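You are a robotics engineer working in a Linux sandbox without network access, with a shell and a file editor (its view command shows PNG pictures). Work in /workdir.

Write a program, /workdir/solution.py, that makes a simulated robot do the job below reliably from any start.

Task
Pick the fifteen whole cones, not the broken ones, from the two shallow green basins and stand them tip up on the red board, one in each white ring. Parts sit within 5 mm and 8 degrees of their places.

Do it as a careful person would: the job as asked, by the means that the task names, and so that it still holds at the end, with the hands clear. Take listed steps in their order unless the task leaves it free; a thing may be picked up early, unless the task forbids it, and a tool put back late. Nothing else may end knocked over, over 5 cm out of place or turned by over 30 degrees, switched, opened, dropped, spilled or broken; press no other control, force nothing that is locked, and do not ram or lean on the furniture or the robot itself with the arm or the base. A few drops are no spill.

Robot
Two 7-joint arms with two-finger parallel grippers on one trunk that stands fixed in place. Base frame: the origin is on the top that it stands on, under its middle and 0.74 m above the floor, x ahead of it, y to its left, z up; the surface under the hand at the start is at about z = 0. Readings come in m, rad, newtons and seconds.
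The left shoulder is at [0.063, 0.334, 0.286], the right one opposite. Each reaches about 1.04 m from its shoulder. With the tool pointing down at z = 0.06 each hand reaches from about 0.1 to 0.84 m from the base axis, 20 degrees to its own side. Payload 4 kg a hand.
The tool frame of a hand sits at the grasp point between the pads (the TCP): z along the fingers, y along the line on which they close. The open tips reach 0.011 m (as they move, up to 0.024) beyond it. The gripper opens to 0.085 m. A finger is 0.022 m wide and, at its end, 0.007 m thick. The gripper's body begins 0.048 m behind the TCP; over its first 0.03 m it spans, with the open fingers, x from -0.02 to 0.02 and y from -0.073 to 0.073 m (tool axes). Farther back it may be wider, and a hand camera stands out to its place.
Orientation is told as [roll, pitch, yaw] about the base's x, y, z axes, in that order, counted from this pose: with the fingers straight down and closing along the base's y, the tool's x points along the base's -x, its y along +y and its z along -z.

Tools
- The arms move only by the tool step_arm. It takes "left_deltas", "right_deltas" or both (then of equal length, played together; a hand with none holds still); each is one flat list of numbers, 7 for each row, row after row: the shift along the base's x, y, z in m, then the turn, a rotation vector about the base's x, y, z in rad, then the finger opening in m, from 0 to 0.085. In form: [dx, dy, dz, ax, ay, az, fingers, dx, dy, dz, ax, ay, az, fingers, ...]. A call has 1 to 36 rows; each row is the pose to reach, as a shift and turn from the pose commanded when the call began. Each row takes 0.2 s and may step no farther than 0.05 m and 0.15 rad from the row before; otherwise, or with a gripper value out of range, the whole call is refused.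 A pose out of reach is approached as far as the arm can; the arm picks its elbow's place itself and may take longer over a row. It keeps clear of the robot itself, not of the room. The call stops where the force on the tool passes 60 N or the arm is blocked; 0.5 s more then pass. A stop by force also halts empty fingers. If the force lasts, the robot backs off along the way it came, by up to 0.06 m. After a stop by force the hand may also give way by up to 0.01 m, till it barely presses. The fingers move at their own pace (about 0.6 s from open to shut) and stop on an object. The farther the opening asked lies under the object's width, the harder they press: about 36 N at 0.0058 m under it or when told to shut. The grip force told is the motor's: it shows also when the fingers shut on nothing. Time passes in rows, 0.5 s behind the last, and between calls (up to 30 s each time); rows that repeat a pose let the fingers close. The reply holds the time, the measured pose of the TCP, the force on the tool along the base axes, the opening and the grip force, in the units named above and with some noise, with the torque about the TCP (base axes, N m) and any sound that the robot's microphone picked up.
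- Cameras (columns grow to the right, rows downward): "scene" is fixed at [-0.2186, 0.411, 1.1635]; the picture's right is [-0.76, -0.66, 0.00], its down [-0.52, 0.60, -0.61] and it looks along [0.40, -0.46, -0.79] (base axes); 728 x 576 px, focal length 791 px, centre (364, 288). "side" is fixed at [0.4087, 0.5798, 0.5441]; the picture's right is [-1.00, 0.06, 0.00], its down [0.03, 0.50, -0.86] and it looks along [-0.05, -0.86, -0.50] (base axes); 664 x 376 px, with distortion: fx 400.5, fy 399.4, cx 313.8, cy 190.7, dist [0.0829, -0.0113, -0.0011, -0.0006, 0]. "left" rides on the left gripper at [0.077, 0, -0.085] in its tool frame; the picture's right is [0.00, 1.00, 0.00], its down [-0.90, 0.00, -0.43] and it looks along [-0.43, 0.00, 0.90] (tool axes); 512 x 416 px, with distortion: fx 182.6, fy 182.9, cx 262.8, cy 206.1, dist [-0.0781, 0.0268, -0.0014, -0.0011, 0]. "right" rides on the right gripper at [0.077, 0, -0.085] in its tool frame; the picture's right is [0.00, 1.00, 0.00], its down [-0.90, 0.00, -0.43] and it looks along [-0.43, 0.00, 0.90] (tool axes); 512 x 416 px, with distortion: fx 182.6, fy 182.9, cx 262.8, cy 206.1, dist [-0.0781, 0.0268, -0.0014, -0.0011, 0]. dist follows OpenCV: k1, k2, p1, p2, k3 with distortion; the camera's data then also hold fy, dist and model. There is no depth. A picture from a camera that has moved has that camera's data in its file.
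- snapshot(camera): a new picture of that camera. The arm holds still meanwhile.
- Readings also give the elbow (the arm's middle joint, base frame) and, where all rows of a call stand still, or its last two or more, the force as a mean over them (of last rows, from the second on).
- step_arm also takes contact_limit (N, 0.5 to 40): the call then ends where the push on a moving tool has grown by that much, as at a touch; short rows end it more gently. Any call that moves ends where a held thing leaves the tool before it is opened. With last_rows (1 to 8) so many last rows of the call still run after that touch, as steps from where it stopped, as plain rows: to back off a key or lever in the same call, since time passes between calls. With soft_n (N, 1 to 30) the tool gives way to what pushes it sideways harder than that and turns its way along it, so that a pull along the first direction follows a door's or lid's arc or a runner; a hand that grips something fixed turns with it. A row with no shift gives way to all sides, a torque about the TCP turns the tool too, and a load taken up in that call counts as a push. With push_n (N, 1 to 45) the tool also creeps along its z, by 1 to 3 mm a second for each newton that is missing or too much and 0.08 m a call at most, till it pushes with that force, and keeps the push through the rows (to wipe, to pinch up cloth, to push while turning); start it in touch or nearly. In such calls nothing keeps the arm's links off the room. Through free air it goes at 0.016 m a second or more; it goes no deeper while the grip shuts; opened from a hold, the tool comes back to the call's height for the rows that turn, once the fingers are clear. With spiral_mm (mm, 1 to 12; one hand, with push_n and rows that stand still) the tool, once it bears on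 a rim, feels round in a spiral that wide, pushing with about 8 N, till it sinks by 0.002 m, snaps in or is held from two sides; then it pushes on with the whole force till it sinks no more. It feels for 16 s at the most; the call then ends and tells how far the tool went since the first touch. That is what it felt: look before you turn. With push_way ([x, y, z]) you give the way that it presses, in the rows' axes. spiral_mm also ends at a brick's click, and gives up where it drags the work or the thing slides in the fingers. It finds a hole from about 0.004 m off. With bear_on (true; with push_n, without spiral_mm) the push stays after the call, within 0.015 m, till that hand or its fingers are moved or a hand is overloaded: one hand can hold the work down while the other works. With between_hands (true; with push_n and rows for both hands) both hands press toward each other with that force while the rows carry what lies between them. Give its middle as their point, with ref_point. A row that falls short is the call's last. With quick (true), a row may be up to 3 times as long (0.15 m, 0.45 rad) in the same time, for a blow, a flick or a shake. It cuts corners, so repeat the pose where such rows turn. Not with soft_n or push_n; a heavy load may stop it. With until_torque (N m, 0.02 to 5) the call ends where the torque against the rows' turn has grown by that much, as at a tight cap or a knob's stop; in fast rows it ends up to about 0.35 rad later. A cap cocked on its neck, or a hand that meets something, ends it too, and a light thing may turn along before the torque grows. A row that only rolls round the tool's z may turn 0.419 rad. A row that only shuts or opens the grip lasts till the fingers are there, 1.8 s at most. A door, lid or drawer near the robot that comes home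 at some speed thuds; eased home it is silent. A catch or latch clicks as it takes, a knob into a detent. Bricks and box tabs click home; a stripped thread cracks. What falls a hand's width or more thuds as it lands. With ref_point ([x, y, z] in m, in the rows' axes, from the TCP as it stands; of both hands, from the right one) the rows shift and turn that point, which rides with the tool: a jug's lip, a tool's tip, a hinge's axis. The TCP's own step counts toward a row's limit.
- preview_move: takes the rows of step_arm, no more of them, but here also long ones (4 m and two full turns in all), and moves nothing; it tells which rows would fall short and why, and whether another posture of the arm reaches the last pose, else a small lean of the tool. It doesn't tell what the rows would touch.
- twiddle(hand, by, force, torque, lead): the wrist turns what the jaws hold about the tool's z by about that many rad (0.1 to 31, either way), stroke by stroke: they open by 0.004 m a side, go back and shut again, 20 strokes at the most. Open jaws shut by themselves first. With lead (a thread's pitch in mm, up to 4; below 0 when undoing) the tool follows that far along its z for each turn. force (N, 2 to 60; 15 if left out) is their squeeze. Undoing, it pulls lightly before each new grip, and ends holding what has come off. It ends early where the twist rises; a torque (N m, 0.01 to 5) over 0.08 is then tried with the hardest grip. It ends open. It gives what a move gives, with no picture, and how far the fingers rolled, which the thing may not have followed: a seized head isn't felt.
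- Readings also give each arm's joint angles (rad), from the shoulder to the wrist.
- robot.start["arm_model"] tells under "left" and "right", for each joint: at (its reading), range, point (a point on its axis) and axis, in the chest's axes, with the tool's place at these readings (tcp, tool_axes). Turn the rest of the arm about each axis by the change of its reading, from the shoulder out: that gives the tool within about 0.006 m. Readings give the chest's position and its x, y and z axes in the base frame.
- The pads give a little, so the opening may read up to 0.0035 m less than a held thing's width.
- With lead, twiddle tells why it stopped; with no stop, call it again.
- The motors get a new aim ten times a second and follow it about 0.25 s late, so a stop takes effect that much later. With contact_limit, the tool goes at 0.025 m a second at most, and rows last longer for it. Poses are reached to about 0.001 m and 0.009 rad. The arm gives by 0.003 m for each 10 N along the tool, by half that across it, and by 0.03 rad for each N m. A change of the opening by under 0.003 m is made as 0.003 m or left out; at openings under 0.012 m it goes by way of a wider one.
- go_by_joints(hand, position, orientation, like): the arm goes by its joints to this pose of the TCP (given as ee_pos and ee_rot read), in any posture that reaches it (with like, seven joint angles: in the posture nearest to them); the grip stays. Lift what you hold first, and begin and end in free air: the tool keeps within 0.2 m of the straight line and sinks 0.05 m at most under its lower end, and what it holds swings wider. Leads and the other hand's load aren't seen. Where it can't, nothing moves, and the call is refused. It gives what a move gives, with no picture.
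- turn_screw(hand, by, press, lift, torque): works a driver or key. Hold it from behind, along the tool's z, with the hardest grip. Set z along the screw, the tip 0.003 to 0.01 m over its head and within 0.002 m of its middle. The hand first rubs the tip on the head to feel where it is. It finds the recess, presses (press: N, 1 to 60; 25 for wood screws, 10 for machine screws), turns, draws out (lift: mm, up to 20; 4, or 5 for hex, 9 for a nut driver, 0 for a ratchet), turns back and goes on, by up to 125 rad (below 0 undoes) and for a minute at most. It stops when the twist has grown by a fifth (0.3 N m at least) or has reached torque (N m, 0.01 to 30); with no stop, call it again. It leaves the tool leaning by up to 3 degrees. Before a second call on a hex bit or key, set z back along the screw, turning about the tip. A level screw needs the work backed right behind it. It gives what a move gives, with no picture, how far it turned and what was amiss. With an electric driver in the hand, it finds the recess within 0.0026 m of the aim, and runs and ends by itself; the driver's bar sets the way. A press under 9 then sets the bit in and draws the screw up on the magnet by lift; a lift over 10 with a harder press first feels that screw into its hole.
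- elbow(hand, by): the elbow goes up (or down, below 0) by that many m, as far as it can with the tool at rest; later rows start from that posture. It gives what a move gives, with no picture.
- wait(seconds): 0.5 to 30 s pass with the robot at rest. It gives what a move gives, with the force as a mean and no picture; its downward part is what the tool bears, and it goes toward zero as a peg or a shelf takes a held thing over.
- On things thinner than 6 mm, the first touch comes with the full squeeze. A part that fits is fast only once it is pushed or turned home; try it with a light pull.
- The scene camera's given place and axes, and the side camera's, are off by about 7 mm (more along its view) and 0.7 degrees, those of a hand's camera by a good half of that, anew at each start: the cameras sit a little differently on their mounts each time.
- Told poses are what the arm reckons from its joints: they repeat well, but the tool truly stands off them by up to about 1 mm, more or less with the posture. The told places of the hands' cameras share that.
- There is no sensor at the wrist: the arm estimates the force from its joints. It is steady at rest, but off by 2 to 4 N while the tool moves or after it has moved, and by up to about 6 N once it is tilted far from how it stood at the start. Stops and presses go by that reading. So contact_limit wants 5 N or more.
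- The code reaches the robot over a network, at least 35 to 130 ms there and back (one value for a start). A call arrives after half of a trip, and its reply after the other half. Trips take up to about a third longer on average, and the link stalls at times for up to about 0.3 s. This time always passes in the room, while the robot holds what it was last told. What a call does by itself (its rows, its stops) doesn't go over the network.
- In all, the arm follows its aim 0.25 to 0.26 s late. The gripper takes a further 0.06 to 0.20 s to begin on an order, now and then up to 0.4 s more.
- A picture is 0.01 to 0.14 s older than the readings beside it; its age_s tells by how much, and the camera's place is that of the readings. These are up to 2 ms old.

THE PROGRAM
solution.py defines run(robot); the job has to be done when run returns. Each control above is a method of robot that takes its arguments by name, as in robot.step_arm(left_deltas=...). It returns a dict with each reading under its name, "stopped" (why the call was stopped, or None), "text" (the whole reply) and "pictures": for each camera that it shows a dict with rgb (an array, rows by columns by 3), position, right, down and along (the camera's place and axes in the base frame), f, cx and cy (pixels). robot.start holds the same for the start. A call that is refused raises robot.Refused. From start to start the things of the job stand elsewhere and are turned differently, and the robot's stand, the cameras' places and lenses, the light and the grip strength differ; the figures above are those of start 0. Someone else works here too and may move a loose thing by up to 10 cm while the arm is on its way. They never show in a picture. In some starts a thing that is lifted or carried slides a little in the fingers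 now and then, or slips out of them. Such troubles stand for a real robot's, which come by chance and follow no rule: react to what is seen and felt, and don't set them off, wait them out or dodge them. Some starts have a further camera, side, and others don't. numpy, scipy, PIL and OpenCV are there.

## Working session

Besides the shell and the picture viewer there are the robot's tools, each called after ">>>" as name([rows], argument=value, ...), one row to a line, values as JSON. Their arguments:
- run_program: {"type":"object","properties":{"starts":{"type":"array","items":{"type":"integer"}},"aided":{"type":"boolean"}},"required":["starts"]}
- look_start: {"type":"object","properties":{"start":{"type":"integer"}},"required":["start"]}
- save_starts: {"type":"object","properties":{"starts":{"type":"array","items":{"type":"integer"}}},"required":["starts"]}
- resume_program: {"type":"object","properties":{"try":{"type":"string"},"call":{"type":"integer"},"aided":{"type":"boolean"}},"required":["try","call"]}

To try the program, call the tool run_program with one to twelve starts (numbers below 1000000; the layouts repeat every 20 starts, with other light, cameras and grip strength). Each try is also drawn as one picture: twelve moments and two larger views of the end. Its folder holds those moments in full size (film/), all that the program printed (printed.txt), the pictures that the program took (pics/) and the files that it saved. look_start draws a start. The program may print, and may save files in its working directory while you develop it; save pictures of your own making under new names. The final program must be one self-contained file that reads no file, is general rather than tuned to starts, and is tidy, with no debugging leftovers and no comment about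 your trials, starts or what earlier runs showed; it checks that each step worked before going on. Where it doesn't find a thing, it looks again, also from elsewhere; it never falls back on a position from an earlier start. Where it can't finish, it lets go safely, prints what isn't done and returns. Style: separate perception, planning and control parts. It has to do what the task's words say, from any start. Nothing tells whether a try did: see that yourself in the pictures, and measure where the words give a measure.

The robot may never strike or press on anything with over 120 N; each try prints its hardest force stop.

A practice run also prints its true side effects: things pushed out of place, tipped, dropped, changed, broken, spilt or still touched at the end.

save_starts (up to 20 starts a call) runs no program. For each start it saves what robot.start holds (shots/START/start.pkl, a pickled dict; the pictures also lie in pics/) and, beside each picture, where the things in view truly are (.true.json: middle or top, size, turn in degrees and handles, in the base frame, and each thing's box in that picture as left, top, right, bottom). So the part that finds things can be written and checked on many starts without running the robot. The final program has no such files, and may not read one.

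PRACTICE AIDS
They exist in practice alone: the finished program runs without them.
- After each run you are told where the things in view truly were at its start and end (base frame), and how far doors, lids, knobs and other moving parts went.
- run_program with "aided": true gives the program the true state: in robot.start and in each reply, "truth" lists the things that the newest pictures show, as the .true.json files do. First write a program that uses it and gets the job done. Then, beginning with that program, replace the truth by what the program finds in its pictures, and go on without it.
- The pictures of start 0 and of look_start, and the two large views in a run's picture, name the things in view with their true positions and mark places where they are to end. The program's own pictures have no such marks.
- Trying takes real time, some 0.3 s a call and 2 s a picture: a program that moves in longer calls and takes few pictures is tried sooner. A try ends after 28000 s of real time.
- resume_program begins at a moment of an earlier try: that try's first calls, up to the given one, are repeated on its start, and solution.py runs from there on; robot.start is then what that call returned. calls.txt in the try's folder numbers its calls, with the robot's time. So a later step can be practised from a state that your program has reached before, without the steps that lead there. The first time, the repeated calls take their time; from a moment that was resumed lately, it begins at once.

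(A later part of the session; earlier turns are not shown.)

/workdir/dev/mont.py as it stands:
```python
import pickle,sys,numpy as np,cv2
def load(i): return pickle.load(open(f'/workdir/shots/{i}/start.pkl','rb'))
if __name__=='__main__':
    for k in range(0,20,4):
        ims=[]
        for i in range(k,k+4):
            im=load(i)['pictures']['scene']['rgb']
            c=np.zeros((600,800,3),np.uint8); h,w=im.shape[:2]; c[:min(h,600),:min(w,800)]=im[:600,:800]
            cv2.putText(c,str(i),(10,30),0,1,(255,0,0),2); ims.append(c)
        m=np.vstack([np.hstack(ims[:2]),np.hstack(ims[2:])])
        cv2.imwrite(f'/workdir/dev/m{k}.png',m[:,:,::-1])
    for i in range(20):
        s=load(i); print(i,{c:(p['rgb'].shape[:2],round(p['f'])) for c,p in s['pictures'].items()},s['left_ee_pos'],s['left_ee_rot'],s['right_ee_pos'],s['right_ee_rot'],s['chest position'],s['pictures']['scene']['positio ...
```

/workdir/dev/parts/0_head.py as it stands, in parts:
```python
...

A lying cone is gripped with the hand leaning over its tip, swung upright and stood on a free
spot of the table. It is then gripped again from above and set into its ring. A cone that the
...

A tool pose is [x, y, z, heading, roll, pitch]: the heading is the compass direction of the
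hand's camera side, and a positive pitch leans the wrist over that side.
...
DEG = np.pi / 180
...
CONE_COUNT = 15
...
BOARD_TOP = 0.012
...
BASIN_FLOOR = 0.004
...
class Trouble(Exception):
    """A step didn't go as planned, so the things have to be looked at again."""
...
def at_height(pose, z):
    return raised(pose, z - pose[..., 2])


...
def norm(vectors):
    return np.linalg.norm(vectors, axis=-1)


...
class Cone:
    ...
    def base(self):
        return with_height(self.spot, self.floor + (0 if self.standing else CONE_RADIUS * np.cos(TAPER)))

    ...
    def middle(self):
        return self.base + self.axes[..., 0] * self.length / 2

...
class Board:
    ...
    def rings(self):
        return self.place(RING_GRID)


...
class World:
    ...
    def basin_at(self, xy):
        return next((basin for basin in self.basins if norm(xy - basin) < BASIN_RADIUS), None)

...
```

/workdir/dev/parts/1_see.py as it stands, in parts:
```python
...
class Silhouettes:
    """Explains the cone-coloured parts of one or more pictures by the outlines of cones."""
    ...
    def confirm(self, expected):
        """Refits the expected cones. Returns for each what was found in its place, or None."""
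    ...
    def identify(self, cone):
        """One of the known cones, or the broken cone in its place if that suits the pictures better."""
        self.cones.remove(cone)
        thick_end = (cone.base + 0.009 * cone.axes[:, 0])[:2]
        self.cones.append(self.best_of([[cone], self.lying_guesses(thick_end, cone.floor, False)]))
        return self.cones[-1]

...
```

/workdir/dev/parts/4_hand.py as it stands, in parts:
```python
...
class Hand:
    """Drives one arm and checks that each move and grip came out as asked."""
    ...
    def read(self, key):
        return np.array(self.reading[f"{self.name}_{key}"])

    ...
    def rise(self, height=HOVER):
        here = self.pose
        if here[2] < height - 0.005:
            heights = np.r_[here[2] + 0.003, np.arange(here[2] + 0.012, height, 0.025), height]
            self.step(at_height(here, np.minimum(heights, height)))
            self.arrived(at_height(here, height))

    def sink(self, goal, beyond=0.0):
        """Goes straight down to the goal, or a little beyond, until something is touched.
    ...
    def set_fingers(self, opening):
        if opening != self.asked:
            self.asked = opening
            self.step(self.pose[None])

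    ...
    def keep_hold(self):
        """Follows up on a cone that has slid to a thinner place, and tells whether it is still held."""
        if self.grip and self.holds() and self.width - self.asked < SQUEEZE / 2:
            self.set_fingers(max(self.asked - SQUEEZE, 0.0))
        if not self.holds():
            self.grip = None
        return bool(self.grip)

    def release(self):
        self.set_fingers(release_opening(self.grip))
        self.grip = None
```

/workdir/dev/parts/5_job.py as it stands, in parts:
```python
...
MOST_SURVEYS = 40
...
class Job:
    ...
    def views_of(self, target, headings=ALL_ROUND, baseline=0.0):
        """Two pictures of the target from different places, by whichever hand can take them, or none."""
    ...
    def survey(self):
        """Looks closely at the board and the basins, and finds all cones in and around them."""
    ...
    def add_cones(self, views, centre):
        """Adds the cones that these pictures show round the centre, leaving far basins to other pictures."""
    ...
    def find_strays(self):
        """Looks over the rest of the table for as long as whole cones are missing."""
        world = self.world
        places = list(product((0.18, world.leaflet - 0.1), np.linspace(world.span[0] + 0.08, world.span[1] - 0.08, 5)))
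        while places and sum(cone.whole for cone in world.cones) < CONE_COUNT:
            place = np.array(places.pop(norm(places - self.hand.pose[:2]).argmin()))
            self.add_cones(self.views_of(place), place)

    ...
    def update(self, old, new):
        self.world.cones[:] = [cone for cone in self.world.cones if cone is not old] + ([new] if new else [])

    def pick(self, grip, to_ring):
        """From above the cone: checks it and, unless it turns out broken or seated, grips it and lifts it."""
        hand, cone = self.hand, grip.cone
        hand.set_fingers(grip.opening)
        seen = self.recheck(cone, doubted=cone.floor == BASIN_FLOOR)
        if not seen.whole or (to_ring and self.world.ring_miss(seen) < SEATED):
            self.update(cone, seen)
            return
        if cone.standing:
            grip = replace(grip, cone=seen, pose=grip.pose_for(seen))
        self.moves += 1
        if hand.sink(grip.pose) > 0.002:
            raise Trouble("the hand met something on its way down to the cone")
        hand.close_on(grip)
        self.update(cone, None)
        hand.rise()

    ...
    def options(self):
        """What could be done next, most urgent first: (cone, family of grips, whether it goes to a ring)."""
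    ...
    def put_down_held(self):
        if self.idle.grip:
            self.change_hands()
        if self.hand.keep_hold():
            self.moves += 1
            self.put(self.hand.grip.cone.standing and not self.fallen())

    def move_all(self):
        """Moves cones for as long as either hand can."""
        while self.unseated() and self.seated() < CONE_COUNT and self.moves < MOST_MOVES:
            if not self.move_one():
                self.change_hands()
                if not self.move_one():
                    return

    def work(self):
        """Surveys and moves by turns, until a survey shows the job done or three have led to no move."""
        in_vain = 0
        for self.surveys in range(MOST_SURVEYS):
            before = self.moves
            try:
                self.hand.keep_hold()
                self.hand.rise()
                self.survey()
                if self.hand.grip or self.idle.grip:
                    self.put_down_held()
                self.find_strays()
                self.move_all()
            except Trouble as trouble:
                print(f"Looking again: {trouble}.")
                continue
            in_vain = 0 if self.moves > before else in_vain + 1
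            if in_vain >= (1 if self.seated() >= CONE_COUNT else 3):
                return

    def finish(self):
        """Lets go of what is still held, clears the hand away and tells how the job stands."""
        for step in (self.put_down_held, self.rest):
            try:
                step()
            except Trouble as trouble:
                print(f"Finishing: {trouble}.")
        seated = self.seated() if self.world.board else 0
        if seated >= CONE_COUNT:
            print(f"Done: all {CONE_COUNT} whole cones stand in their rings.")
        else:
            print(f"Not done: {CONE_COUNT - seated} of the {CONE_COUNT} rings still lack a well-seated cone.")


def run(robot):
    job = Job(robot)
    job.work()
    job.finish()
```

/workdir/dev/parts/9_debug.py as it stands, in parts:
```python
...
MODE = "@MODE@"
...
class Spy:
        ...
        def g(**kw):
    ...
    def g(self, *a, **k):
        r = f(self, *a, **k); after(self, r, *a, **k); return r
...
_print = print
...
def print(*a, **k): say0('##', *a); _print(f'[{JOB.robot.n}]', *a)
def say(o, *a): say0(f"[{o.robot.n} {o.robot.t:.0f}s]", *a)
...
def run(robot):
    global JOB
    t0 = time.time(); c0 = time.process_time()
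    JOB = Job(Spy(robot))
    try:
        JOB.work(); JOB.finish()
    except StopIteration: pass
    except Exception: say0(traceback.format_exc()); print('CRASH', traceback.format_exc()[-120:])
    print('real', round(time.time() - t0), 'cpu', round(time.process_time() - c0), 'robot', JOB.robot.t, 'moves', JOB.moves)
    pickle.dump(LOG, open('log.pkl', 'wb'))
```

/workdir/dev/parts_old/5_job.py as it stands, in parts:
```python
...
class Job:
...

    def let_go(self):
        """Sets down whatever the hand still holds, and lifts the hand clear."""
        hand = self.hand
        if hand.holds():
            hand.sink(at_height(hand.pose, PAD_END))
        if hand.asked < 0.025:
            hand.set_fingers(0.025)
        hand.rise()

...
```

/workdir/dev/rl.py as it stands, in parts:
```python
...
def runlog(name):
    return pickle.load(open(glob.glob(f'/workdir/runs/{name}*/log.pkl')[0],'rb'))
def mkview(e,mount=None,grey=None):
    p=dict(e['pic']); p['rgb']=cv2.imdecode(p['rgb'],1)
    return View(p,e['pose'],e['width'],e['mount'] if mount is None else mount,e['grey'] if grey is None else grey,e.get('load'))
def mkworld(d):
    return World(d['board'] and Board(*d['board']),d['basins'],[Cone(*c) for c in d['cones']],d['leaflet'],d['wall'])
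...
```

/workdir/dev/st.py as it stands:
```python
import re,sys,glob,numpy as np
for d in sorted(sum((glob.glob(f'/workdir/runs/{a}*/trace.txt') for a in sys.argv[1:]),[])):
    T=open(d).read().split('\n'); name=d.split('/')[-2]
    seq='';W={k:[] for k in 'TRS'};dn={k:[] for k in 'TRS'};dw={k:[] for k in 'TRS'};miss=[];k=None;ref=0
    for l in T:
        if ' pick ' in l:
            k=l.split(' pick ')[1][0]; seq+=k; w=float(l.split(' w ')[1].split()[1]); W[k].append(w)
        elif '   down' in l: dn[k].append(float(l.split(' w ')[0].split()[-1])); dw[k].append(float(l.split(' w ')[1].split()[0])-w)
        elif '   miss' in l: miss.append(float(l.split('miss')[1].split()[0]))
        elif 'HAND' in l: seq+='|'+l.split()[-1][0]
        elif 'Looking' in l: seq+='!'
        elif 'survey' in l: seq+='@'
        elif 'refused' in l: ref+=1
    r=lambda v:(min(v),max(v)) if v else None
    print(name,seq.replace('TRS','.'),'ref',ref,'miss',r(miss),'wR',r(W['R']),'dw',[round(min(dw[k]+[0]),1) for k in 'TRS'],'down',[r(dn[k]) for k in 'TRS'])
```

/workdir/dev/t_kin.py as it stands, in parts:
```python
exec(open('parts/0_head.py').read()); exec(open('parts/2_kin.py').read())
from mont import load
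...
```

>>> run_program(starts=[55,52], aided=true)

```text
start 55: the program ran to its end; ended at 1345 s after 604 calls; force stops 0; side effects: none; picture: runs/015_start55/film.png
truly, at the start (base frame, m): whole cone middle [0.265, 0.03, 0.01], turned -108.0 degrees; whole cone middle [0.185, -0.059, 0.01], turned -138.0 degrees; whole cone middle [0.249, -0.082, 0.01], turned -32.0 degrees; whole cone middle [0.232, -0.133, 0.01], turned -18.0 degrees; whole cone middle [0.292, -0.038, 0.01], turned 97.0 degrees; whole cone middle [0.327, 0.013, 0.01], turned -40.0 degrees; whole cone middle [0.348, -0.057, 0.01], turned -122.0 degrees; whole cone middle [0.31, -0.122, 0.01], turned 18.0 degrees; whole cone middle [0.162, -0.624, 0.01], turned -18.0 degrees; whole cone middle [0.151, -0.678, 0.01], turned -170.0 degrees; whole cone middle [0.234, -0.746, 0.01], turned 80.0 degrees; whole cone middle [0.225, -0.668, 0.01], turned 106.0 degrees; whole cone middle [0.305, -0.66, 0.01], turned 171.0 degrees; whole cone middle [0.213, -0.59, 0.01], turned -67.0 degrees; whole cone middle [0.286, -0.722, 0.01], turned 104.0 degrees; cone leaflet middle [0.603, -0.345, 0.133], turned -93.0 degrees
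truly, at the end (base frame, m): whole cone middle [0.254, -0.281, 0.033], turned -3.0 degrees; whole cone middle [0.294, -0.32, 0.033], turned -17.0 degrees; whole cone middle [0.335, -0.321, 0.033], turned 94.0 degrees; whole cone middle [0.334, -0.44, 0.033], turned -108.0 degrees; whole cone middle [0.294, -0.28, 0.033], turned 1.0 degrees; whole cone middle [0.255, -0.36, 0.033], turned -18.0 degrees; whole cone middle [0.335, -0.28, 0.033], turned -79.0 degrees; whole cone middle [0.335, -0.401, 0.033], turned 41.0 degrees; whole cone middle [0.296, -0.44, 0.033], turned -59.0 degrees; whole cone middle [0.255, -0.399, 0.033], turned -43.0 degrees; whole cone middle [0.256, -0.32, 0.033], turned 1.0 degrees; whole cone middle [0.295, -0.359, 0.033], turned -3.0 degrees; whole cone middle [0.296, -0.399, 0.033], turned -45.0 degrees; whole cone middle [0.336, -0.36, 0.033], turned -63.0 degrees; whole cone middle [0.256, -0.44, 0.033], turned -31.0 degrees; white cone tray middle [0.22, 0.5, 0.02], turned -90.0 degrees
[604] Done: all 15 whole cones stand in their rings.
[604] real 819 cpu 51 robot 1344.9 moves 46

start 52: the program ran to its end; ended at 1309 s after 582 calls; force stops 0; side effects: none; picture: runs/015_start52/film.png
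truly, at the start (base frame, m): whole cone middle [0.228, 0.086, 0.01], turned -96.0 degrees; whole cone middle [0.168, -0.017, 0.01], turned -126.0 degrees; whole cone middle [0.236, -0.027, 0.01], turned -20.0 degrees; whole cone middle [0.229, -0.081, 0.01], turned -6.0 degrees; whole cone middle [0.269, 0.025, 0.01], turned 109.0 degrees; whole cone middle [0.292, 0.083, 0.01], turned -28.0 degrees; whole cone middle [0.327, 0.018, 0.01], turned -111.0 degrees; whole cone middle [0.303, -0.054, 0.01], turned 30.0 degrees; whole cone middle [0.243, -0.537, 0.01], turned -36.0 degrees; whole cone middle [0.216, -0.585, 0.01], turned 172.0 degrees; whole cone middle [0.274, -0.675, 0.01], turned 62.0 degrees; whole cone middle [0.289, -0.599, 0.01], turned 88.0 degrees; whole cone middle [0.368, -0.616, 0.01], turned 153.0 degrees; whole cone middle [0.302, -0.521, 0.01], turned -85.0 degrees; whole cone middle [0.331, -0.668, 0.01], turned 86.0 degrees; broken cone middle [0.231, -0.648, 0.012], turned 64.0 degrees
truly, at the end (base frame, m): whole cone middle [0.306, -0.31, 0.033], turned -12.0 degrees; whole cone middle [0.345, -0.23, 0.033], turned 93.0 degrees; whole cone middle [0.345, -0.39, 0.033], turned 45.0 degrees; whole cone middle [0.385, -0.35, 0.033], turned 47.0 degrees; whole cone middle [0.305, -0.23, 0.033], turned 32.0 degrees; whole cone middle [0.304, -0.349, 0.033], turned -13.0 degrees; whole cone middle [0.345, -0.31, 0.033], turned -78.0 degrees; whole cone middle [0.385, -0.27, 0.033], turned 70.0 degrees; whole cone middle [0.385, -0.31, 0.033], turned -93.0 degrees; whole cone middle [0.345, -0.269, 0.033], turned -78.0 degrees; whole cone middle [0.306, -0.269, 0.033], turned -24.0 degrees; whole cone middle [0.385, -0.23, 0.033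], turned -58.0 degrees; whole cone middle [0.345, -0.35, 0.033], turned -89.0 degrees; whole cone middle [0.385, -0.389, 0.033], turned 90.0 degrees; whole cone middle [0.306, -0.389, 0.033], turned -75.0 degrees; white cone tray middle [0.27, 0.55, 0.02], turned -90.0 degrees
[582] Done: all 15 whole cones stand in their rings.
[582] real 817 cpu 64 robot 1309.2 moves 45
```

```bash
cd /workdir; python3 dev/st.py 015 014; grep -n "Looking\|survey\|STOP" runs/014_start34/trace.txt | cut -c1-220 | head -40
```

```text
014_start31 |r@........T.......!!!!!!!!!!!! ref 0 miss (0.2, 1.6) wR (14.7, 15.7) dw [-0.3, -0.5, -1.3] down [(-0.5, 0.7), (-0.5, 1.7), (-0.7, 4.1)]
014_start32 |r@.............TR|lS|r@|l|r@|l@|r ref 0 miss (0.5, 1.9) wR (14.3, 15.6) dw [-0.5, -0.8, -0.3] down [(-1.5, 0.8), (-0.3, 2.2), (-0.4, 1.5)]
014_start33 |r@..............TR|lS@ ref 0 miss (0.1, 1.6) wR (14.4, 15.6) dw [0.0, -0.3, 0.0] down [(-0.6, 0.9), (-1.0, 2.5), (-0.8, 0.2)]
014_start34 |r@.......TRTRTRT!@TRT.TT.T.|lSSSS@|rR|lS@ ref 3 miss (0.5, 1.5) wR (14.4, 15.2) dw [0.0, 0.0, 0.0] down [(-1.3, 0.4), (-0.2, 3.5), (-0.7, 1.3)]
014_start35 |r@......TRTRTRTRTRTR|lSSSTTTTTTTTTTTTTTTTTTTTTTTTTTTTTTTTTTTTTTTTTTTTTTTTTTTTTTTTTTTTTTTTTTTTTTTTTTTTTTTTTTTTTTTTTTTTTTTTT|r@@|l|r@ ref 9 miss (0.3, 1.4) wR (14.4, 15.6) dw [0.0, 0.0, 0.0] down [(-1.2, 1.0), (-0.2, 1.5), (-0.9, 0.6)]
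014_start36 |r@..............TR|lS|r@ ref 4 miss (0.2, 2.1) wR (14.9, 15.7) dw [0.0, 0.0, -0.2] down [(-0.6, 0.4), (-0.2, 2.4), (-0.4, 0.8)]
014_start37 |r@.......TRTRTRTRT....|lSSSS@ ref 2 miss (0.2, 1.2) wR (14.7, 15.7) dw [0.0, -0.7, 0.0] down [(-0.7, 0.6), (-0.2, 1.6), (-1.0, 0.4)]
014_start38 |r@......TR.TRTRTRTRTR.STR.|lSSSS|r@|l|r@|l@|r ref 33 miss (0.2, 2.1) wR (14.9, 15.5) dw [0.0, -0.3, 0.0] down [(-0.4, 0.3), (-1.0, 2.2), (-0.7, 0.8)]
014_start39 |r@......!@S.........@ ref 0 miss (0.6, 2.1) wR (14.5, 15.8) dw [-0.6, -0.7, 0.0] down [(-1.4, 1.5), (-0.5, 3.7), (-0.5, 1.0)]
014_start42 |r@...............@ ref 0 miss (0.3, 1.3) wR (14.7, 15.7) dw [0.0, -1.1, -1.1] down [(-1.0, 0.7), (-0.1, 3.1), (-0.7, 3.2)]
014_start43 |r@............T..|lT.@ ref 4 miss (0.6, 1.9) wR (14.8, 16.0) dw [-0.4, -0.4, 0.0] down [(-0.9, 0.9), (-1.0, 1.9), (-0.8, 0.4)]
014_start44 |r@.....T!@..T...T.....@ ref 0 miss (0.4, 2.1) wR (14.7, 15.6) dw [-0.5, -0.9, -1.4] down [(-0.8, 0.7), (-0.5, 2.6), (-1.3, 4.3)]
015_start52 |r@...............@ ref 0 miss (0.1, 1.3) wR (14.9, 15.5) dw [-0.6, -1.4, -1.0] down [(-1.1, 0.4), (-1.1, 2.5), (-0.7, 3.2)]
015_start55 |r@.........T......@ ref 0 miss (0.3, 1.3) wR (14.8, 15.6) dw [0.0, 0.0, 0.0] down [(-0.7, 0.4), (-0.6, 1.4), (-0.7, 0.5)]
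3:[27 53s] survey [ 294.3 -260.4] 89.7 [[321.4, -569.5], [313.6, 56.3]] 0.504 whole 15 broken 3 standing 0 []
67:## Looking again: the fingers closed to 0.0141 m, not on a cone of 0.0152 m.
68:[391 933s] survey [ 294.9 -260.2] 89.6 [[321.2, -569.4], [314.0, 56.4]] 0.503 whole 14 broken 4 standing 10 [1.8, 0.9, 87.6, 1.3, 1.5, 1.1, 87.7, 1.1, 1.7, 88.4]
119:[692 1596s] survey [ 294.9 -259.4] 90.1 [[321.5, -568.1], [313.5, 57.6]] 0.502 whole 15 broken 3 standing 14 [1.4, 1.4, 1.6, 1.4, 0.8, 1.8, 1.4, 0.7, 1.2, 0.5, 1.0, 1.5, 1.7, 2.2]
127:[733 1701s] survey [ 294.9 -259.9] 90.2 [[321.7, -568.0], [313.9, 57.9]] 0.502 whole 15 broken 3 standing 15 [1.0, 0.8, 1.4, 1.0, 1.4, 0.6, 1.1, 0.5, 1.1, 1.7, 1.2, 1.4, 0.8, 1.0, 2.1]
```

View /workdir/runs/015_start55/film.png

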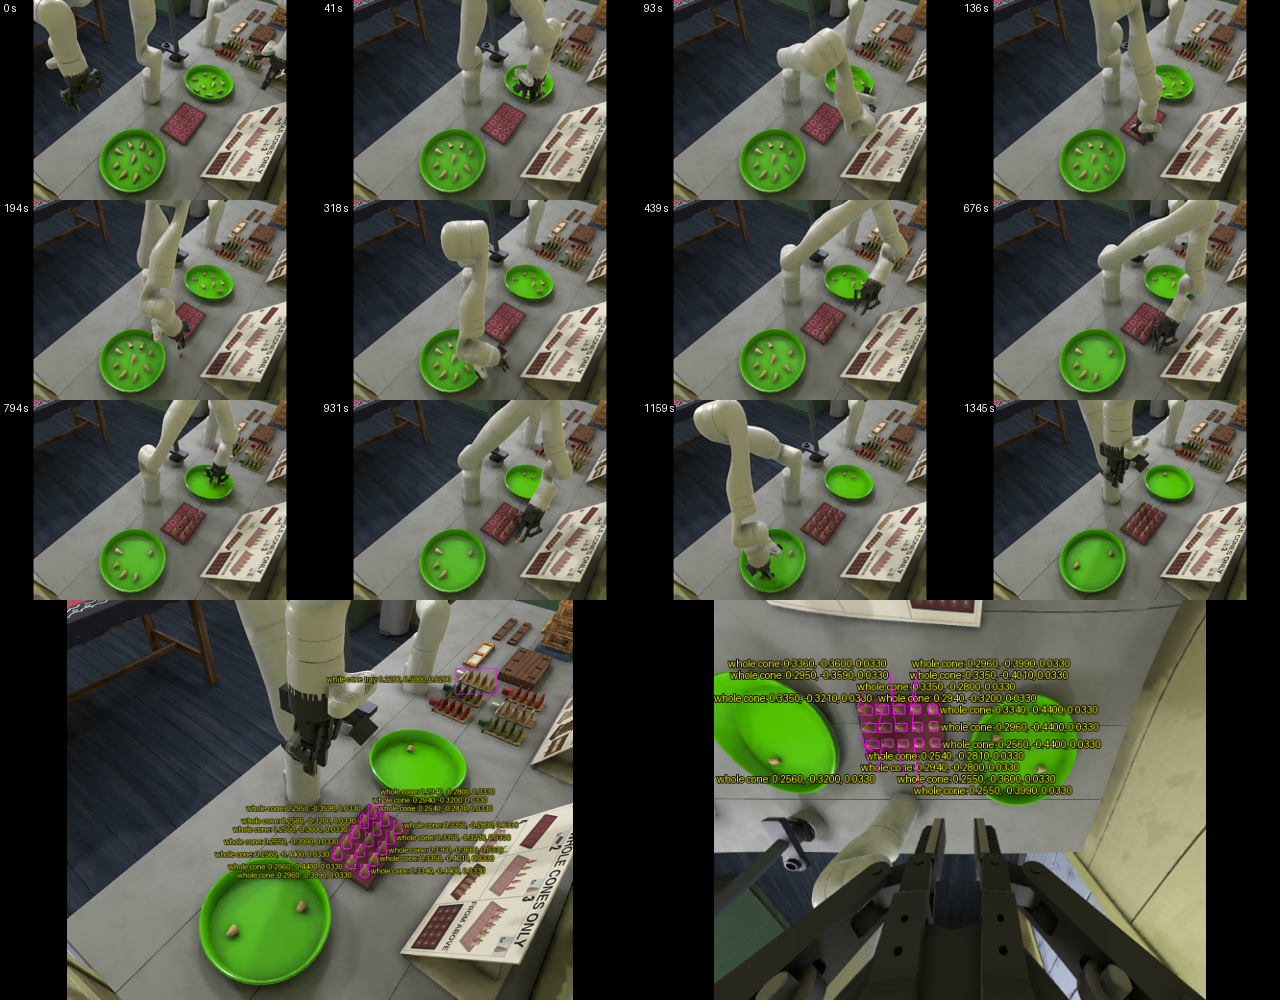

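```bash
cd /workdir; cat dev/rl.py dev/lib.py | head -120; ls shots | head -40; ls shots/0 shots/0/pics; ls runs | head -40
```

```text
from lib import *
import pickle,glob
def runlog(name):
    return pickle.load(open(glob.glob(f'/workdir/runs/{name}*/log.pkl')[0],'rb'))
def mkview(e,mount=None,grey=None):
    p=dict(e['pic']); p['rgb']=cv2.imdecode(p['rgb'],1)
    return View(p,e['pose'],e['width'],e['mount'] if mount is None else mount,e['grey'] if grey is None else grey,e.get('load'))
def mkworld(d):
    return World(d['board'] and Board(*d['board']),d['basins'],[Cone(*c) for c in d['cones']],d['leaflet'],d['wall'])
def mm(v): return np.round(np.array(v)*1000,1)
def remount(L):
    """recalibrate old logs with the new View"""
    ls=[e for e in L if e['kind']=='look']
    for h in ('right','left'):
        cal=[e for e in ls if e['hand']==h and 'calibrate' in e['by']][:5]
        if not cal: continue
        m0=told_mount(cal[0]['pic'],cal[0]['pose']); g=[e for e in ls if e['hand']==h][-1]['grey']
        b,m=fit_mount([mkview(e,m0,g) for e in cal],m0)
        for e in ls:
            if e['hand']==h: e['mount']=m
        if h=='right': board=b
    return board
import glob,sys
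src=''.join(open(f).read() for f in sorted(glob.glob('/workdir/dev/parts/[0-8]*.py')))
open('/tmp/sol_dev.py','w').write(src)
sys.path.insert(0,'/tmp')
from sol_dev import *
def rpose(r,h): return tool_pose(np.array(r[h+'_ee_pos']),Rotation.from_euler('xyz',r[h+'_ee_rot']).as_matrix()@TOLD_ZERO)
def draw(view,cones=(),board=None,basins=(),k=2,gain=1.0):
    im=cv2.resize(np.clip(view.raw*gain,0,255).astype(np.uint8),None,fx=k,fy=k,interpolation=cv2.INTER_CUBIC)
    P=lambda X:((view.project(X)+.5)*k*16-8).round().astype(np.int32)
    for c in cones:
        cv2.polylines(im,[cv2.convexHull(P(c.hull()))],True,(0,255,255) if c.standing else (255,255,0) if c.whole else (255,0,0),1,cv2.LINE_AA,4)
    circ=direction(np.arange(60)*6*DEG)
    if board:
        for r in board.rings: cv2.polylines(im,[P(with_height(r+RING_RADIUS*circ,BOARD_TOP))],True,(0,128,255),1,cv2.LINE_AA,4)
    for b in basins: cv2.polylines(im,[P(with_height(b+BASIN_RADIUS*circ,BASIN_HEIGHT))],True,(255,0,255),1,cv2.LINE_AA,4)
    return im
def sheet(ims,n=2,name='/workdir/dev/sheet.png'):
    ims=list(ims); H=max(i.shape[0] for i in ims); W=max(i.shape[1] for i in ims)
    ims=[np.pad(i,((0,H-i.shape[0]),(0,W-i.shape[1]),(0,0))) for i in ims]
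    while len(ims)%n: ims.append(0*ims[0])
    cv2.imwrite(name,np.vstack([np.hstack(ims[i:i+n]) for i in range(0,len(ims),n)])[:,:,::-1])
0
1
10
11
12
13
14
15
16
17
18
19
2
3
4
5
6
7
8
9
shots/0:
pics
start.pkl

shots/0/pics:
000_left.json
000_left.png
000_left.true.json
000_right.json
000_right.png
000_right.true.json
000_scene.json
000_scene.png
000_scene.true.json
000_side.json
000_side.png
000_side.true.json
002_start0
003_start0
004_start0
005_start0
006_start0
007_start0
007_start1
007_start8
008_start20
008_start21
008_start22
008_start23
008_start24
008_start25
008_start26
008_start27
008_start28
008_start29
009_start0
010_start0
010_start28
011_start0
012_start30
012_start31
012_start32
012_start33
012_start34
012_start35
012_start36
012_start37
012_start38
012_start39
012_start41
012_start42
013_start30
013_start41
014_start31
014_start32
014_start33
014_start34
```

```bash
cd /workdir/dev; cat > t_moved.py <<'E'
from rl import *
import json,os
for d in sorted(sum((glob.glob(f'/workdir/runs/{a}*/log.pkl') for a in sys.argv[1:]),[])):
    name=d.split('/')[-2]; s=int(name.split('start')[1])
    L=pickle.load(open(d,'rb'))
    ref=[]
    for f in glob.glob(f'/workdir/shots/{s%20}/pics/*.true.json'):
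        T=json.load(open(f)); T=T if isinstance(T,list) else T.get('things',T)
        ref+=[t for t in T if 'centre' in t]
    out={}
    for e in L:
        if e['kind']!='look': continue
        for t in e['truth']:
            if t['name']=='whole cone' and not any(norm(np.array(t['centre'][:2])-b)<.135 for b in e['world']['basins']): continue
            c=[r for r in ref if r['name']==t['name']]
            if not c or 'centre' not in t: continue
            dd=min(norm(np.array(r['centre'])-t['centre']) for r in c)
            if dd>.004: out.setdefault((t['name'],tuple(np.round(t['centre'],2))),(e['n'],round(dd*1000)))
    print(name,[(k[0],[float(x) for x in k[1]],v) for k,v in out.items()][:8])
print(set(r['name'] for r in ref))
E
python3 t_moved.py 013 014 015 008
```

```text
008_start20 [('broken cone', [0.21, 0.08, 0.01], (36, 609))]
008_start21 [('shallow basin', [0.3, -0.28, 0.02], (7, 596))]
008_start22 [('broken cone', [0.23, -0.41, 0.01], (10, 158)), ('broken cone', [0.21, 0.28, 0.01], (44, 640))]
008_start23 [('broken cone', [0.23, 0.0, 0.01], (36, 562))]
008_start24 [('broken cone', [0.35, -0.62, 0.01], (36, 158)), ('broken cone', [0.26, -0.0, 0.01], (39, 686))]
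008_start25 [('broken cone', [0.2, 0.07, 0.01], (37, 648))]
008_start26 [('broken cone', [0.22, -0.04, 0.01], (7, 694)), ('broken cone', [0.38, -0.6, 0.01], (40, 159))]
008_start27 [('broken cone', [0.16, 0.05, 0.01], (36, 593))]
008_start28 []
008_start29 []
013_start30 [('broken cone', [0.23, 0.11, 0.01], (25, 650)), ('broken cone', [0.28, -0.56, 0.01], (203, 159))]
013_start41 [('shallow basin', [0.3, -0.28, 0.02], (207, 596))]
014_start31 [('broken cone', [0.19, 0.02, 0.01], (24, 603)), ('broken cone', [0.22, -0.64, 0.01], (280, 159))]
014_start32 [('broken cone', [0.23, -0.65, 0.01], (316, 158)), ('broken cone', [0.18, 0.06, 0.01], (496, 628))]
014_start33 []
014_start34 [('shallow basin', [0.32, -0.57, 0.02], (140, 627))]
014_start35 [('broken cone', [0.21, 0.01, 0.01], (22, 747)), ('broken cone', [0.27, -0.6, 0.01], (26, 159))]
014_start36 [('broken cone', [0.2, -0.05, 0.01], (22, 668)), ('broken cone', [0.29, -0.59, 0.01], (26, 158))]
014_start37 [('broken cone', [0.22, 0.08, 0.01], (12, 646)), ('broken cone', [0.23, -0.63, 0.01], (205, 159))]
014_start38 [('shallow basin', [0.26, 0.06, 0.02], (28, 653))]
014_start39 []
014_start42 [('broken cone', [0.21, 0.28, 0.01], (24, 640)), ('broken cone', [0.23, -0.41, 0.01], (275, 159))]
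014_start43 [('broken cone', [0.23, 0.0, 0.01], (25, 561)), ('broken cone', [0.22, -0.64, 0.01], (290, 159))]
014_start44 [('broken cone', [0.35, -0.62, 0.01], (24, 158)), ('broken cone', [0.26, -0.0, 0.01], (26, 686))]
015_start52 [('broken cone', [0.18, 0.06, 0.01], (25, 628)), ('broken cone', [0.23, -0.65, 0.01], (318, 158))]
015_start55 [('broken cone', [0.21, 0.01, 0.01], (23, 747)), ('broken cone', [0.27, -0.6, 0.01], (27, 159))]
{'broken cone', 'whole cone'}
```

```bash
cd /workdir/dev; cat t_see.py; cat t_plan.py; cat > t1.py <<'E'
from rl import *
import collections
cnt=collections.Counter()
for name in sys.argv[1:]:
    L=runlog(name)
    for e in L:
        if e['kind']=='look' and e['by'][-2:]==['pick','recheck'] or (e['kind']=='look' and 'pick' in e['by'] and 'recheck' in e['by']):
            w=mkworld(e['world']); v=mkview(e)
            c=[c for c in w.cones if not c.standing and c.floor==0 and norm(c.middle[:2]-e['pose'][:2])<.03]
            if not c: continue
            c=c[0]; s=Silhouettes([v],w); f=s.confirm([o for o in w.cones if norm(o.middle[:2]-c.middle[:2])<.11])
            if not f[c]: cnt['lost']+=1; continue
            r=s.identify(f[c]); cnt[r.whole]+=1
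            if not r.whole: print(name,e['n'],(e['pose'][3:]/DEG).round())
print(cnt)
E
time python3 t1.py 015_start55 015_start52 014_start34 014_start37 014_start43 014_start44 014_start42 014_start33 014_start36
```

```text
# replay perception of all logged surveys / rechecks
from rl import *
import sys,time
for name in sys.argv[1:]:
    L=runlog(name)
    for iw in [i for i,e in enumerate(L) if e['kind']=='world']:
        W=mkworld(L[iw]['world']); old=W.cones; W.cones=[]
        ls=[e for e in L[:iw] if e['kind']=='look' and 'survey' in e['by'] and 'views_of' in e['by']][-6:]
        J=Job.__new__(Job); J.world=W; t=time.time()
        for k in (0,2,4):
            vs=[mkview(e) for e in ls[k:k+2]]
            mid=np.mean([v.on_plane(v.project(v.tcp+v.tool@[.065,0,.195]),0) for v in vs],0)
            c=W.board.centre if k==0 else min(W.basins,key=lambda b:norm(b-mid))
            J.add_cones(vs,c)
        print(name,L[iw]['n'],'whole',sum(c.whole for c in W.cones),'broken',sum(not c.whole for c in W.cones),'standing',sum(c.standing for c in W.cones),round(time.time()-t,1))
    n=0;bad=0;sh=[]
    for e in L:
        if e['kind']=='look' and 'pick' in e['by']:
            W=mkworld(e['world']); v=mkview(e); cone=min(W.cones,key=lambda c:norm(c.middle[:2]-e['pose'][:2]))
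            S=Silhouettes([v],W); F=S.confirm([o for o in W.cones if norm(o.middle[:2]-cone.middle[:2])<.11])
            sh+=[norm(F[o].middle-o.middle) for o in F if F[o] and o is not cone and norm(o.middle-cone.middle)<.07]
            if cone.floor==BASIN_FLOOR: n+=1; bad+=not S.identify(F[cone]).whole
    print('  basin picks',n,'doubted',bad,'neighbour shifts',mm(np.sort(sh)[-5:]))
from rl import *
from mont import load
import time,sys,os
def sim(name,verbose=False,W=None):
    L=runlog(name); e=[e for e in L if e['kind']=='world'][0]; W=W or mkworld(e['world']); s=load(int(name.split('start')[1])%20)
    arms={h:Arm(h,s) for h in('left','right')}; q=dict(e['q']); hand=e['hand']; out=[]; vias=0
    def planner():
        o='left' if hand=='right' else 'right'
        return Planner(arms[hand],q[hand],W,arms[o].balls(q[o]))
    def go(routes):
        t=0
        for p,qq in routes[0]: t+=.5+2.9*np.abs(qq-q[hand]).max(); q[hand]=qq
        return t
    J=Job.__new__(Job); J.world=W; J.failures=[]; J.shuffles=0; T=0; swapped=False; tmax=0
    while J.unseated():
        t0=time.time(); P=planner(); done=False
        for cone,fam,ring in J.options():
            r=next(P.picks(cone,fam,ring),None)
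            if r:
                g,route=r; T+=go(route); W.cones.remove(cone); n1=len(route[0])
                r=next(planner().places(g,ring,Clearance(W)),None)
                if not r: out.append('NOPLACE'); return out
                tgt,route=r; T+=go(route); W.cones.append(tgt); done=True
                out.append({'ra':'R','st':'.' if ring else 'X','sh':'T','cr':'C'}[getattr(fam,'__name__','st')[:2]].replace('.',{0:'.',10:'1',20:'2',28:'3'}[abs(getattr(fam,'keywords',{}).get('lean',0))]))
                J.shuffles=0 if g.upright else J.shuffles+(cone.floor==0) 
                if verbose: print(hand,out[-1],mm(cone.spot),(g.pose[3:]/DEG).round(),round(g.cost,2),'->',mm(tgt.spot),(route[0][-1][0][3:]/DEG).round(),n1,len(route[0]),q[hand].round(1),round(time.time()-t0,1))
                break
        tmax=max(tmax,time.time()-t0)
        if done: swapped=False
        else:
            if swapped: out.append(f'STUCK {[(mm(c.spot),round(c.yaw/DEG),c.standing) for c in J.unseated()]}'); break
            go(next(planner().rests())[1]); hand='left' if hand=='right' else 'right'; swapped=True; J.shuffles=0; out.append('|'+hand[0])
        if len(out)>int(os.environ.get('N',70)): break
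    return ''.join(out).replace('TR.','.'),round(T),round(tmax,1)
if __name__=='__main__':
    for n in sys.argv[1:]: t=time.time(); print(n,sim(n,len(sys.argv)==2),round(time.time()-t),flush=True)
Counter({True: 147})
real	0m17.272s
user	0m17.190s
sys	0m0.224s
```

```bash
cd /workdir/dev; python3 - <<'E'
import re
p='parts/5_job.py'; s=open(p).read()
def rep(a,b):
    global s
    assert s.count(a)==1,a
    s=s.replace(a,b)
rep("doubted=cone.floor == BASIN_FLOOR)","doubted=not cone.standing)")
rep('''        """Looks over the rest of the table for as long as whole cones are missing."""
        world = self.world
''','''        """Looks again at cones on the table that seem broken, as a basin may have hidden their tips.
        Then looks over the rest of the table for as long as whole cones are missing."""
        world = self.world
        for cone in [cone for cone in world.cones if not cone.whole and cone.floor == 0]:
            if views := self.views_of(cone.middle[:2]):
                self.update(cone, None)
                self.add_cones(views, cone.middle[:2])
''')
a=s.index("    def work(self):"); 
s=s[:a]+'''    def work(self):
        """Surveys and moves by turns, and tells whether a survey has shown the job done.
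        Gives up when three surveys in a row have led to no move."""
        in_vain = 0
        for self.surveys in range(MOST_SURVEYS):
            before = self.moves
            try:
                self.hand.keep_hold()
                self.hand.rise()
                self.survey()
                if self.hand.grip or self.idle.grip:
                    self.put_down_held()
                self.find_strays()
                self.move_all()
            except Trouble as trouble:
                print(f"Looking again: {trouble}.")
                continue
            in_vain = 0 if self.moves > before else in_vain + 1
            if in_vain and self.seated() >= CONE_COUNT:
                return True
            if in_vain == 3:
                break
        return False

    def finish(self, done):
        """Lets go of what is still held, clears the hand away and tells how the job stands."""
        for step in (self.put_down_held, self.hand.let_go, self.idle.let_go, self.rest):
            try:
                step()
            except Trouble as trouble:
                print(f"Finishing: {trouble}.")
        if done:
            print(f"Done: all {CONE_COUNT} whole cones stand in their rings.")
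        else:
            seated = self.seated() if self.world.board else 0
            print(f"Not done: {CONE_COUNT - seated} of the {CONE_COUNT} rings lacked a well-seated cone when last seen, "
                  "and the board has not passed its final check.")


def run(robot):
    job = Job(robot)
    job.finish(done=job.work())
'''
open(p,'w').write(s)
p='parts/4_hand.py'; s=open(p).read()
s+='''
    def let_go(self):
        """Lowers a cone that is still held until it touches, and leaves it there."""
        if self.keep_hold():
            self.sink(at_height(self.pose, 0.0))
            self.release()
            self.rise()
'''
open(p,'w').write(s)
p='parts/0_head.py'; s=open(p).read()
a=s.index('A lying cone is gripped'); b=s.index('A tool pose is')
s=s[:a]+'''Each cone makes three trips. It is lifted out of its basin and laid on a free spot of the table.
There it is gripped with the hand leaning far over its tip, swung upright and stood on its base.
Last it is gripped from above and set into its ring. Every step starts from what the hand cameras
show and is checked by camera, grip and touch; after any surprise the table is surveyed anew.

'''+s[b:]
open(p,'w').write(s)
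p='parts/9_debug.py'; s=open(p).read()
s=s.replace("JOB.work(); JOB.finish()","JOB.finish(JOB.work())")
s=s.replace("def run(robot):","""# fault injection: MODE = f:<name>
import os
FAULTS = []
def fault(when, what): FAULTS.append([when, what])
def fire(j, event, **k):
    for f in FAULTS:
        if f[0](j, event, k):
            FAULTS.remove(f); say(j, 'FAULT', event, f[1].__name__); f[1](j, k); return
_sink = Hand.sink
def _fsink(h, goal, beyond=0.0):
    fire(JOB, 'put' if beyond else 'pick', goal=goal)
    if beyond and not h.keep_hold(): raise Trouble('slipped (injected)')
    return _sink(h, goal, beyond)
Hand.sink = _fsink
_move_one = Job.move_one
def _fmove(j):
    fire(j, 'next'); return _move_one(j)
Job.move_one = _fmove
_rise = Hand.rise
def _frise(h, *a):
    _rise(h, *a)
    if h.grip: fire(JOB, 'lifted')
Hand.rise = _frise
def dropper(shift=(0, 0, 0), at=None):
    def drop(j, k):
        h = j.hand; here = h.pose; goal = here.copy(); goal[:3] += shift
        if at: goal[:2] = at(j)
        h.step(np.linspace(here, goal, 8)[1:]); a = h.asked; h.set_fingers(0.032); h.set_fingers(a)
    return drop
def shift_things(pick, by):
    def shift(j, k):
        w = j.world; by_ = np.array(by)
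        if pick == 'board':
            for c in w.cones:
                if c.floor == BOARD_TOP: c.spot = c.spot + by_
            w.board = Board(w.board.centre + by_, w.board.yaw + 0.15)
        elif pick == 'basin':
            b = w.basin_at(next(o[0] for o in j.options()).spot)
            for c in w.cones:
                if norm(c.spot - b) < .14: c.spot = c.spot + by_
            b += by_
        else:
            c = next(o[0] for o in j.options()); c.spot = c.spot + by_
    return shift
def kind(j): g = j.hand.grip; return 'S' if g.cone.standing else 'R' if g.upright else 'T'
def at(event, k, n): return lambda j, e, kw: e == event and j.seated() >= n and (k is None or (j.hand.grip and kind(j) == k))
@FAULTS@
def run(robot):""")
s=s.replace("    JOB = Job(Spy(robot))","    if 'arm_model' not in robot.start: _print('no model', list(robot.start))\n    JOB = Job(Spy(robot))")
open(p,'w').write(s)
E
cat > build.sh <<'E'
#!/bin/bash
cd /workdir/dev/parts
cat [0-8]*.py > /workdir/solution.py
if [ -n "$1" ]; then sed -e "s/@MODE@/$1/" -e "/@FAULTS@/{r ../faults_$1.py
d}" 9_debug.py >> /workdir/solution.py; fi
python3 -m py_compile /workdir/solution.py && rm -rf /workdir/__pycache__; wc -l /workdir/solution.py
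E
cat > faults_f1.py <<'E'
fault(at('next', None, 1), shift_things('cone', (0.03, 0.02)))
fault(at('lifted', 'T', 2), dropper())
fault(at('put', 'S', 4), dropper((0.0, 0.0, 0)))
fault(at('put', 'R', 6), dropper())
fault(at('put', 'S', 8), dropper(at=lambda j: j.world.board.centre + (0.02, 0.015)))
E
./build.sh f1; tail -25 ../solution.py | head -14
```

```text
1602 /workdir/solution.py
            b = w.basin_at(next(o[0] for o in j.options()).spot)
            for c in w.cones:
                if norm(c.spot - b) < .14: c.spot = c.spot + by_
            b += by_
        else:
            c = next(o[0] for o in j.options()); c.spot = c.spot + by_
    return shift
def kind(j): g = j.hand.grip; return 'S' if g.cone.standing else 'R' if g.upright else 'T'
def at(event, k, n): return lambda j, e, kw: e == event and j.seated() >= n and (k is None or (j.hand.grip and kind(j) == k))
fault(at('next', None, 1), shift_things('cone', (0.03, 0.02)))
fault(at('lifted', 'T', 2), dropper())
fault(at('put', 'S', 4), dropper((0.0, 0.0, 0)))
fault(at('put', 'R', 6), dropper())
fault(at('put', 'S', 8), dropper(at=lambda j: j.world.board.centre + (0.02, 0.015)))
```

>>> run_program(starts=[45,46], aided=true)

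```text
start 45: the program ran to its end; ended at 2144 s after 1060 calls; force stops 0; side effects: none; picture: runs/016_start45/film.png
truly, at the start (base frame, m): whole cone middle [0.246, 0.106, 0.01], turned -82.0 degrees; whole cone middle [0.212, -0.009, 0.01], turned -113.0 degrees; whole cone middle [0.28, -0.002, 0.01], turned -7.0 degrees; whole cone middle [0.286, -0.056, 0.01], turned 7.0 degrees; whole cone middle [0.3, 0.057, 0.01], turned 122.0 degrees; whole cone middle [0.309, 0.118, 0.01], turned -14.0 degrees; whole cone middle [0.358, 0.063, 0.01], turned -97.0 degrees; whole cone middle [0.352, -0.012, 0.01], turned 44.0 degrees; whole cone middle [0.265, -0.512, 0.01], turned -58.0 degrees; whole cone middle [0.222, -0.547, 0.01], turned 150.0 degrees; whole cone middle [0.243, -0.652, 0.01], turned 40.0 degrees; whole cone middle [0.285, -0.587, 0.01], turned 66.0 degrees; whole cone middle [0.352, -0.632, 0.01], turned 131.0 degrees; whole cone middle [0.326, -0.52, 0.01], turned -106.0 degrees; whole cone middle [0.298, -0.667, 0.01], turned 64.0 degrees; broken cone middle [0.363, -0.562, 0.012], turned 53.0 degrees
truly, at the end (base frame, m): whole cone middle [0.306, -0.301, 0.033], turned 86.0 degrees; whole cone middle [0.345, -0.181, 0.033], turned -30.0 degrees; whole cone middle [0.385, -0.22, 0.033], turned 73.0 degrees; whole cone middle [0.385, -0.34, 0.033], turned 79.0 degrees; whole cone middle [0.305, -0.219, 0.033], turned -2.0 degrees; whole cone middle [0.345, -0.301, 0.033], turned 84.0 degrees; whole cone middle [0.346, -0.26, 0.033], turned -75.0 degrees; whole cone middle [0.385, -0.18, 0.033], turned -58.0 degrees; whole cone middle [0.385, -0.259, 0.033], turned 89.0 degrees; whole cone middle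 [0.345, -0.22, 0.033], turned -104.0 degrees; whole cone middle [0.305, -0.34, 0.033], turned -178.0 degrees; whole cone middle [0.448, -0.032, 0.007], turned 24.0 degrees; whole cone middle [0.345, -0.339, 0.033], turned 30.0 degrees; whole cone middle [0.384, -0.299, 0.033], turned 165.0 degrees; whole cone middle [0.306, -0.262, 0.033], turned -5.0 degrees; shallow basin middle [0.287, -0.588, 0.021], turned 67.0 degrees
[80] Looking again: the right hand was stopped on its way (stopped (right hand): the held thing left the tool; the commanded pose is now the measured one).
[114] Looking again: the cone has slipped out of the fingers.
[245] Looking again: slipped (injected).
[315] Looking again: slipped (injected).
[465] Looking again: slipped (injected).
[526] Looking again: the right hand was stopped on its way (stopped (right hand): the held thing left the tool; the commanded pose is now the measured one).
[546] Looking again: a cone isn't where it should be.
[727] Looking again: a cone isn't where it should be.
[1051] Not done: 1 of the 15 rings lacked a well-seated cone when last seen, and the board has not passed its final check.
[1051] real 1358 cpu 149 robot 2144.0 moves 65

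start 46: the program ran to its end; ended at 1829 s after 891 calls; force stops 0; side effects: none; picture: runs/016_start46/film.png
truly, at the start (base frame, m): whole cone middle [0.238, 0.019, 0.01], turned -53.0 degrees; whole cone middle [0.264, -0.098, 0.01], turned -84.0 degrees; whole cone middle [0.32, -0.059, 0.01], turned 23.0 degrees; whole cone middle [0.352, -0.103, 0.01], turned 36.0 degrees; whole cone middle [0.309, 0.002, 0.01], turned 151.0 degrees; whole cone middle [0.288, 0.06, 0.01], turned 15.0 degrees; whole cone middle [0.357, 0.036, 0.01], turned -68.0 degrees; whole cone middle [0.388, -0.033, 0.01], turned 73.0 degrees; whole cone middle [0.271, -0.615, 0.01], turned -23.0 degrees; whole cone middle [0.255, -0.669, 0.01], turned -175.0 degrees; whole cone middle [0.333, -0.743, 0.01], turned 75.0 degrees; whole cone middle [0.33, -0.665, 0.01], turned 101.0 degrees; whole cone middle [0.41, -0.664, 0.01], turned 166.0 degrees; whole cone middle [0.324, -0.586, 0.01], turned -71.0 degrees; whole cone middle [0.386, -0.723, 0.01], turned 99.0 degrees; broken cone middle [0.284, -0.726, 0.012], turned 77.0 degrees
truly, at the end (base frame, m): whole cone middle [0.305, -0.4, 0.033], turned -14.0 degrees; whole cone middle [0.386, -0.4, 0.033], turned 47.0 degrees; whole cone middle [0.305, -0.32, 0.033], turned -101.0 degrees; whole cone middle [0.386, -0.32, 0.033], turned 71.0 degrees; whole cone middle [0.305, -0.439, 0.033], turned -15.0 degrees; whole cone middle [0.306, -0.28, 0.033], turned -32.0 degrees; whole cone middle [0.305, -0.36, 0.033], turned -26.0 degrees; whole cone middle [0.346, -0.321, 0.033], turned 90.0 degrees; whole cone middle [0.385, -0.36, 0.033], turned -171.0 degrees; whole cone middle [0.346, -0.401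, 0.033], turned 178.0 degrees; whole cone middle [0.346, -0.281, 0.033], turned -136.0 degrees; whole cone middle [0.385, -0.281, 0.033], turned -75.0 degrees; whole cone middle [0.345, -0.44, 0.033], turned 57.0 degrees; whole cone middle [0.385, -0.44, 0.033], turned 75.0 degrees; whole cone middle [0.345, -0.36, 0.033], turned 75.0 degrees; white cone tray middle [0.27, 0.5, 0.02], turned -90.0 degrees
[66] Looking again: a cone isn't where it should be.
[104] Looking again: a cone isn't where it should be.
[160] Looking again: the cone has slipped out of the fingers.
[303] Looking again: slipped (injected).
[375] Looking again: slipped (injected).
[504] Looking again: slipped (injected).
[573] Looking again: the fingers closed to 0.0160 m, not on a cone of 0.0190 m.
[626] Looking again: a cone isn't where it should be.
[887] Done: all 15 whole cones stand in their rings.
[887] real 1126 cpu 121 robot 1829.0 moves 57
```

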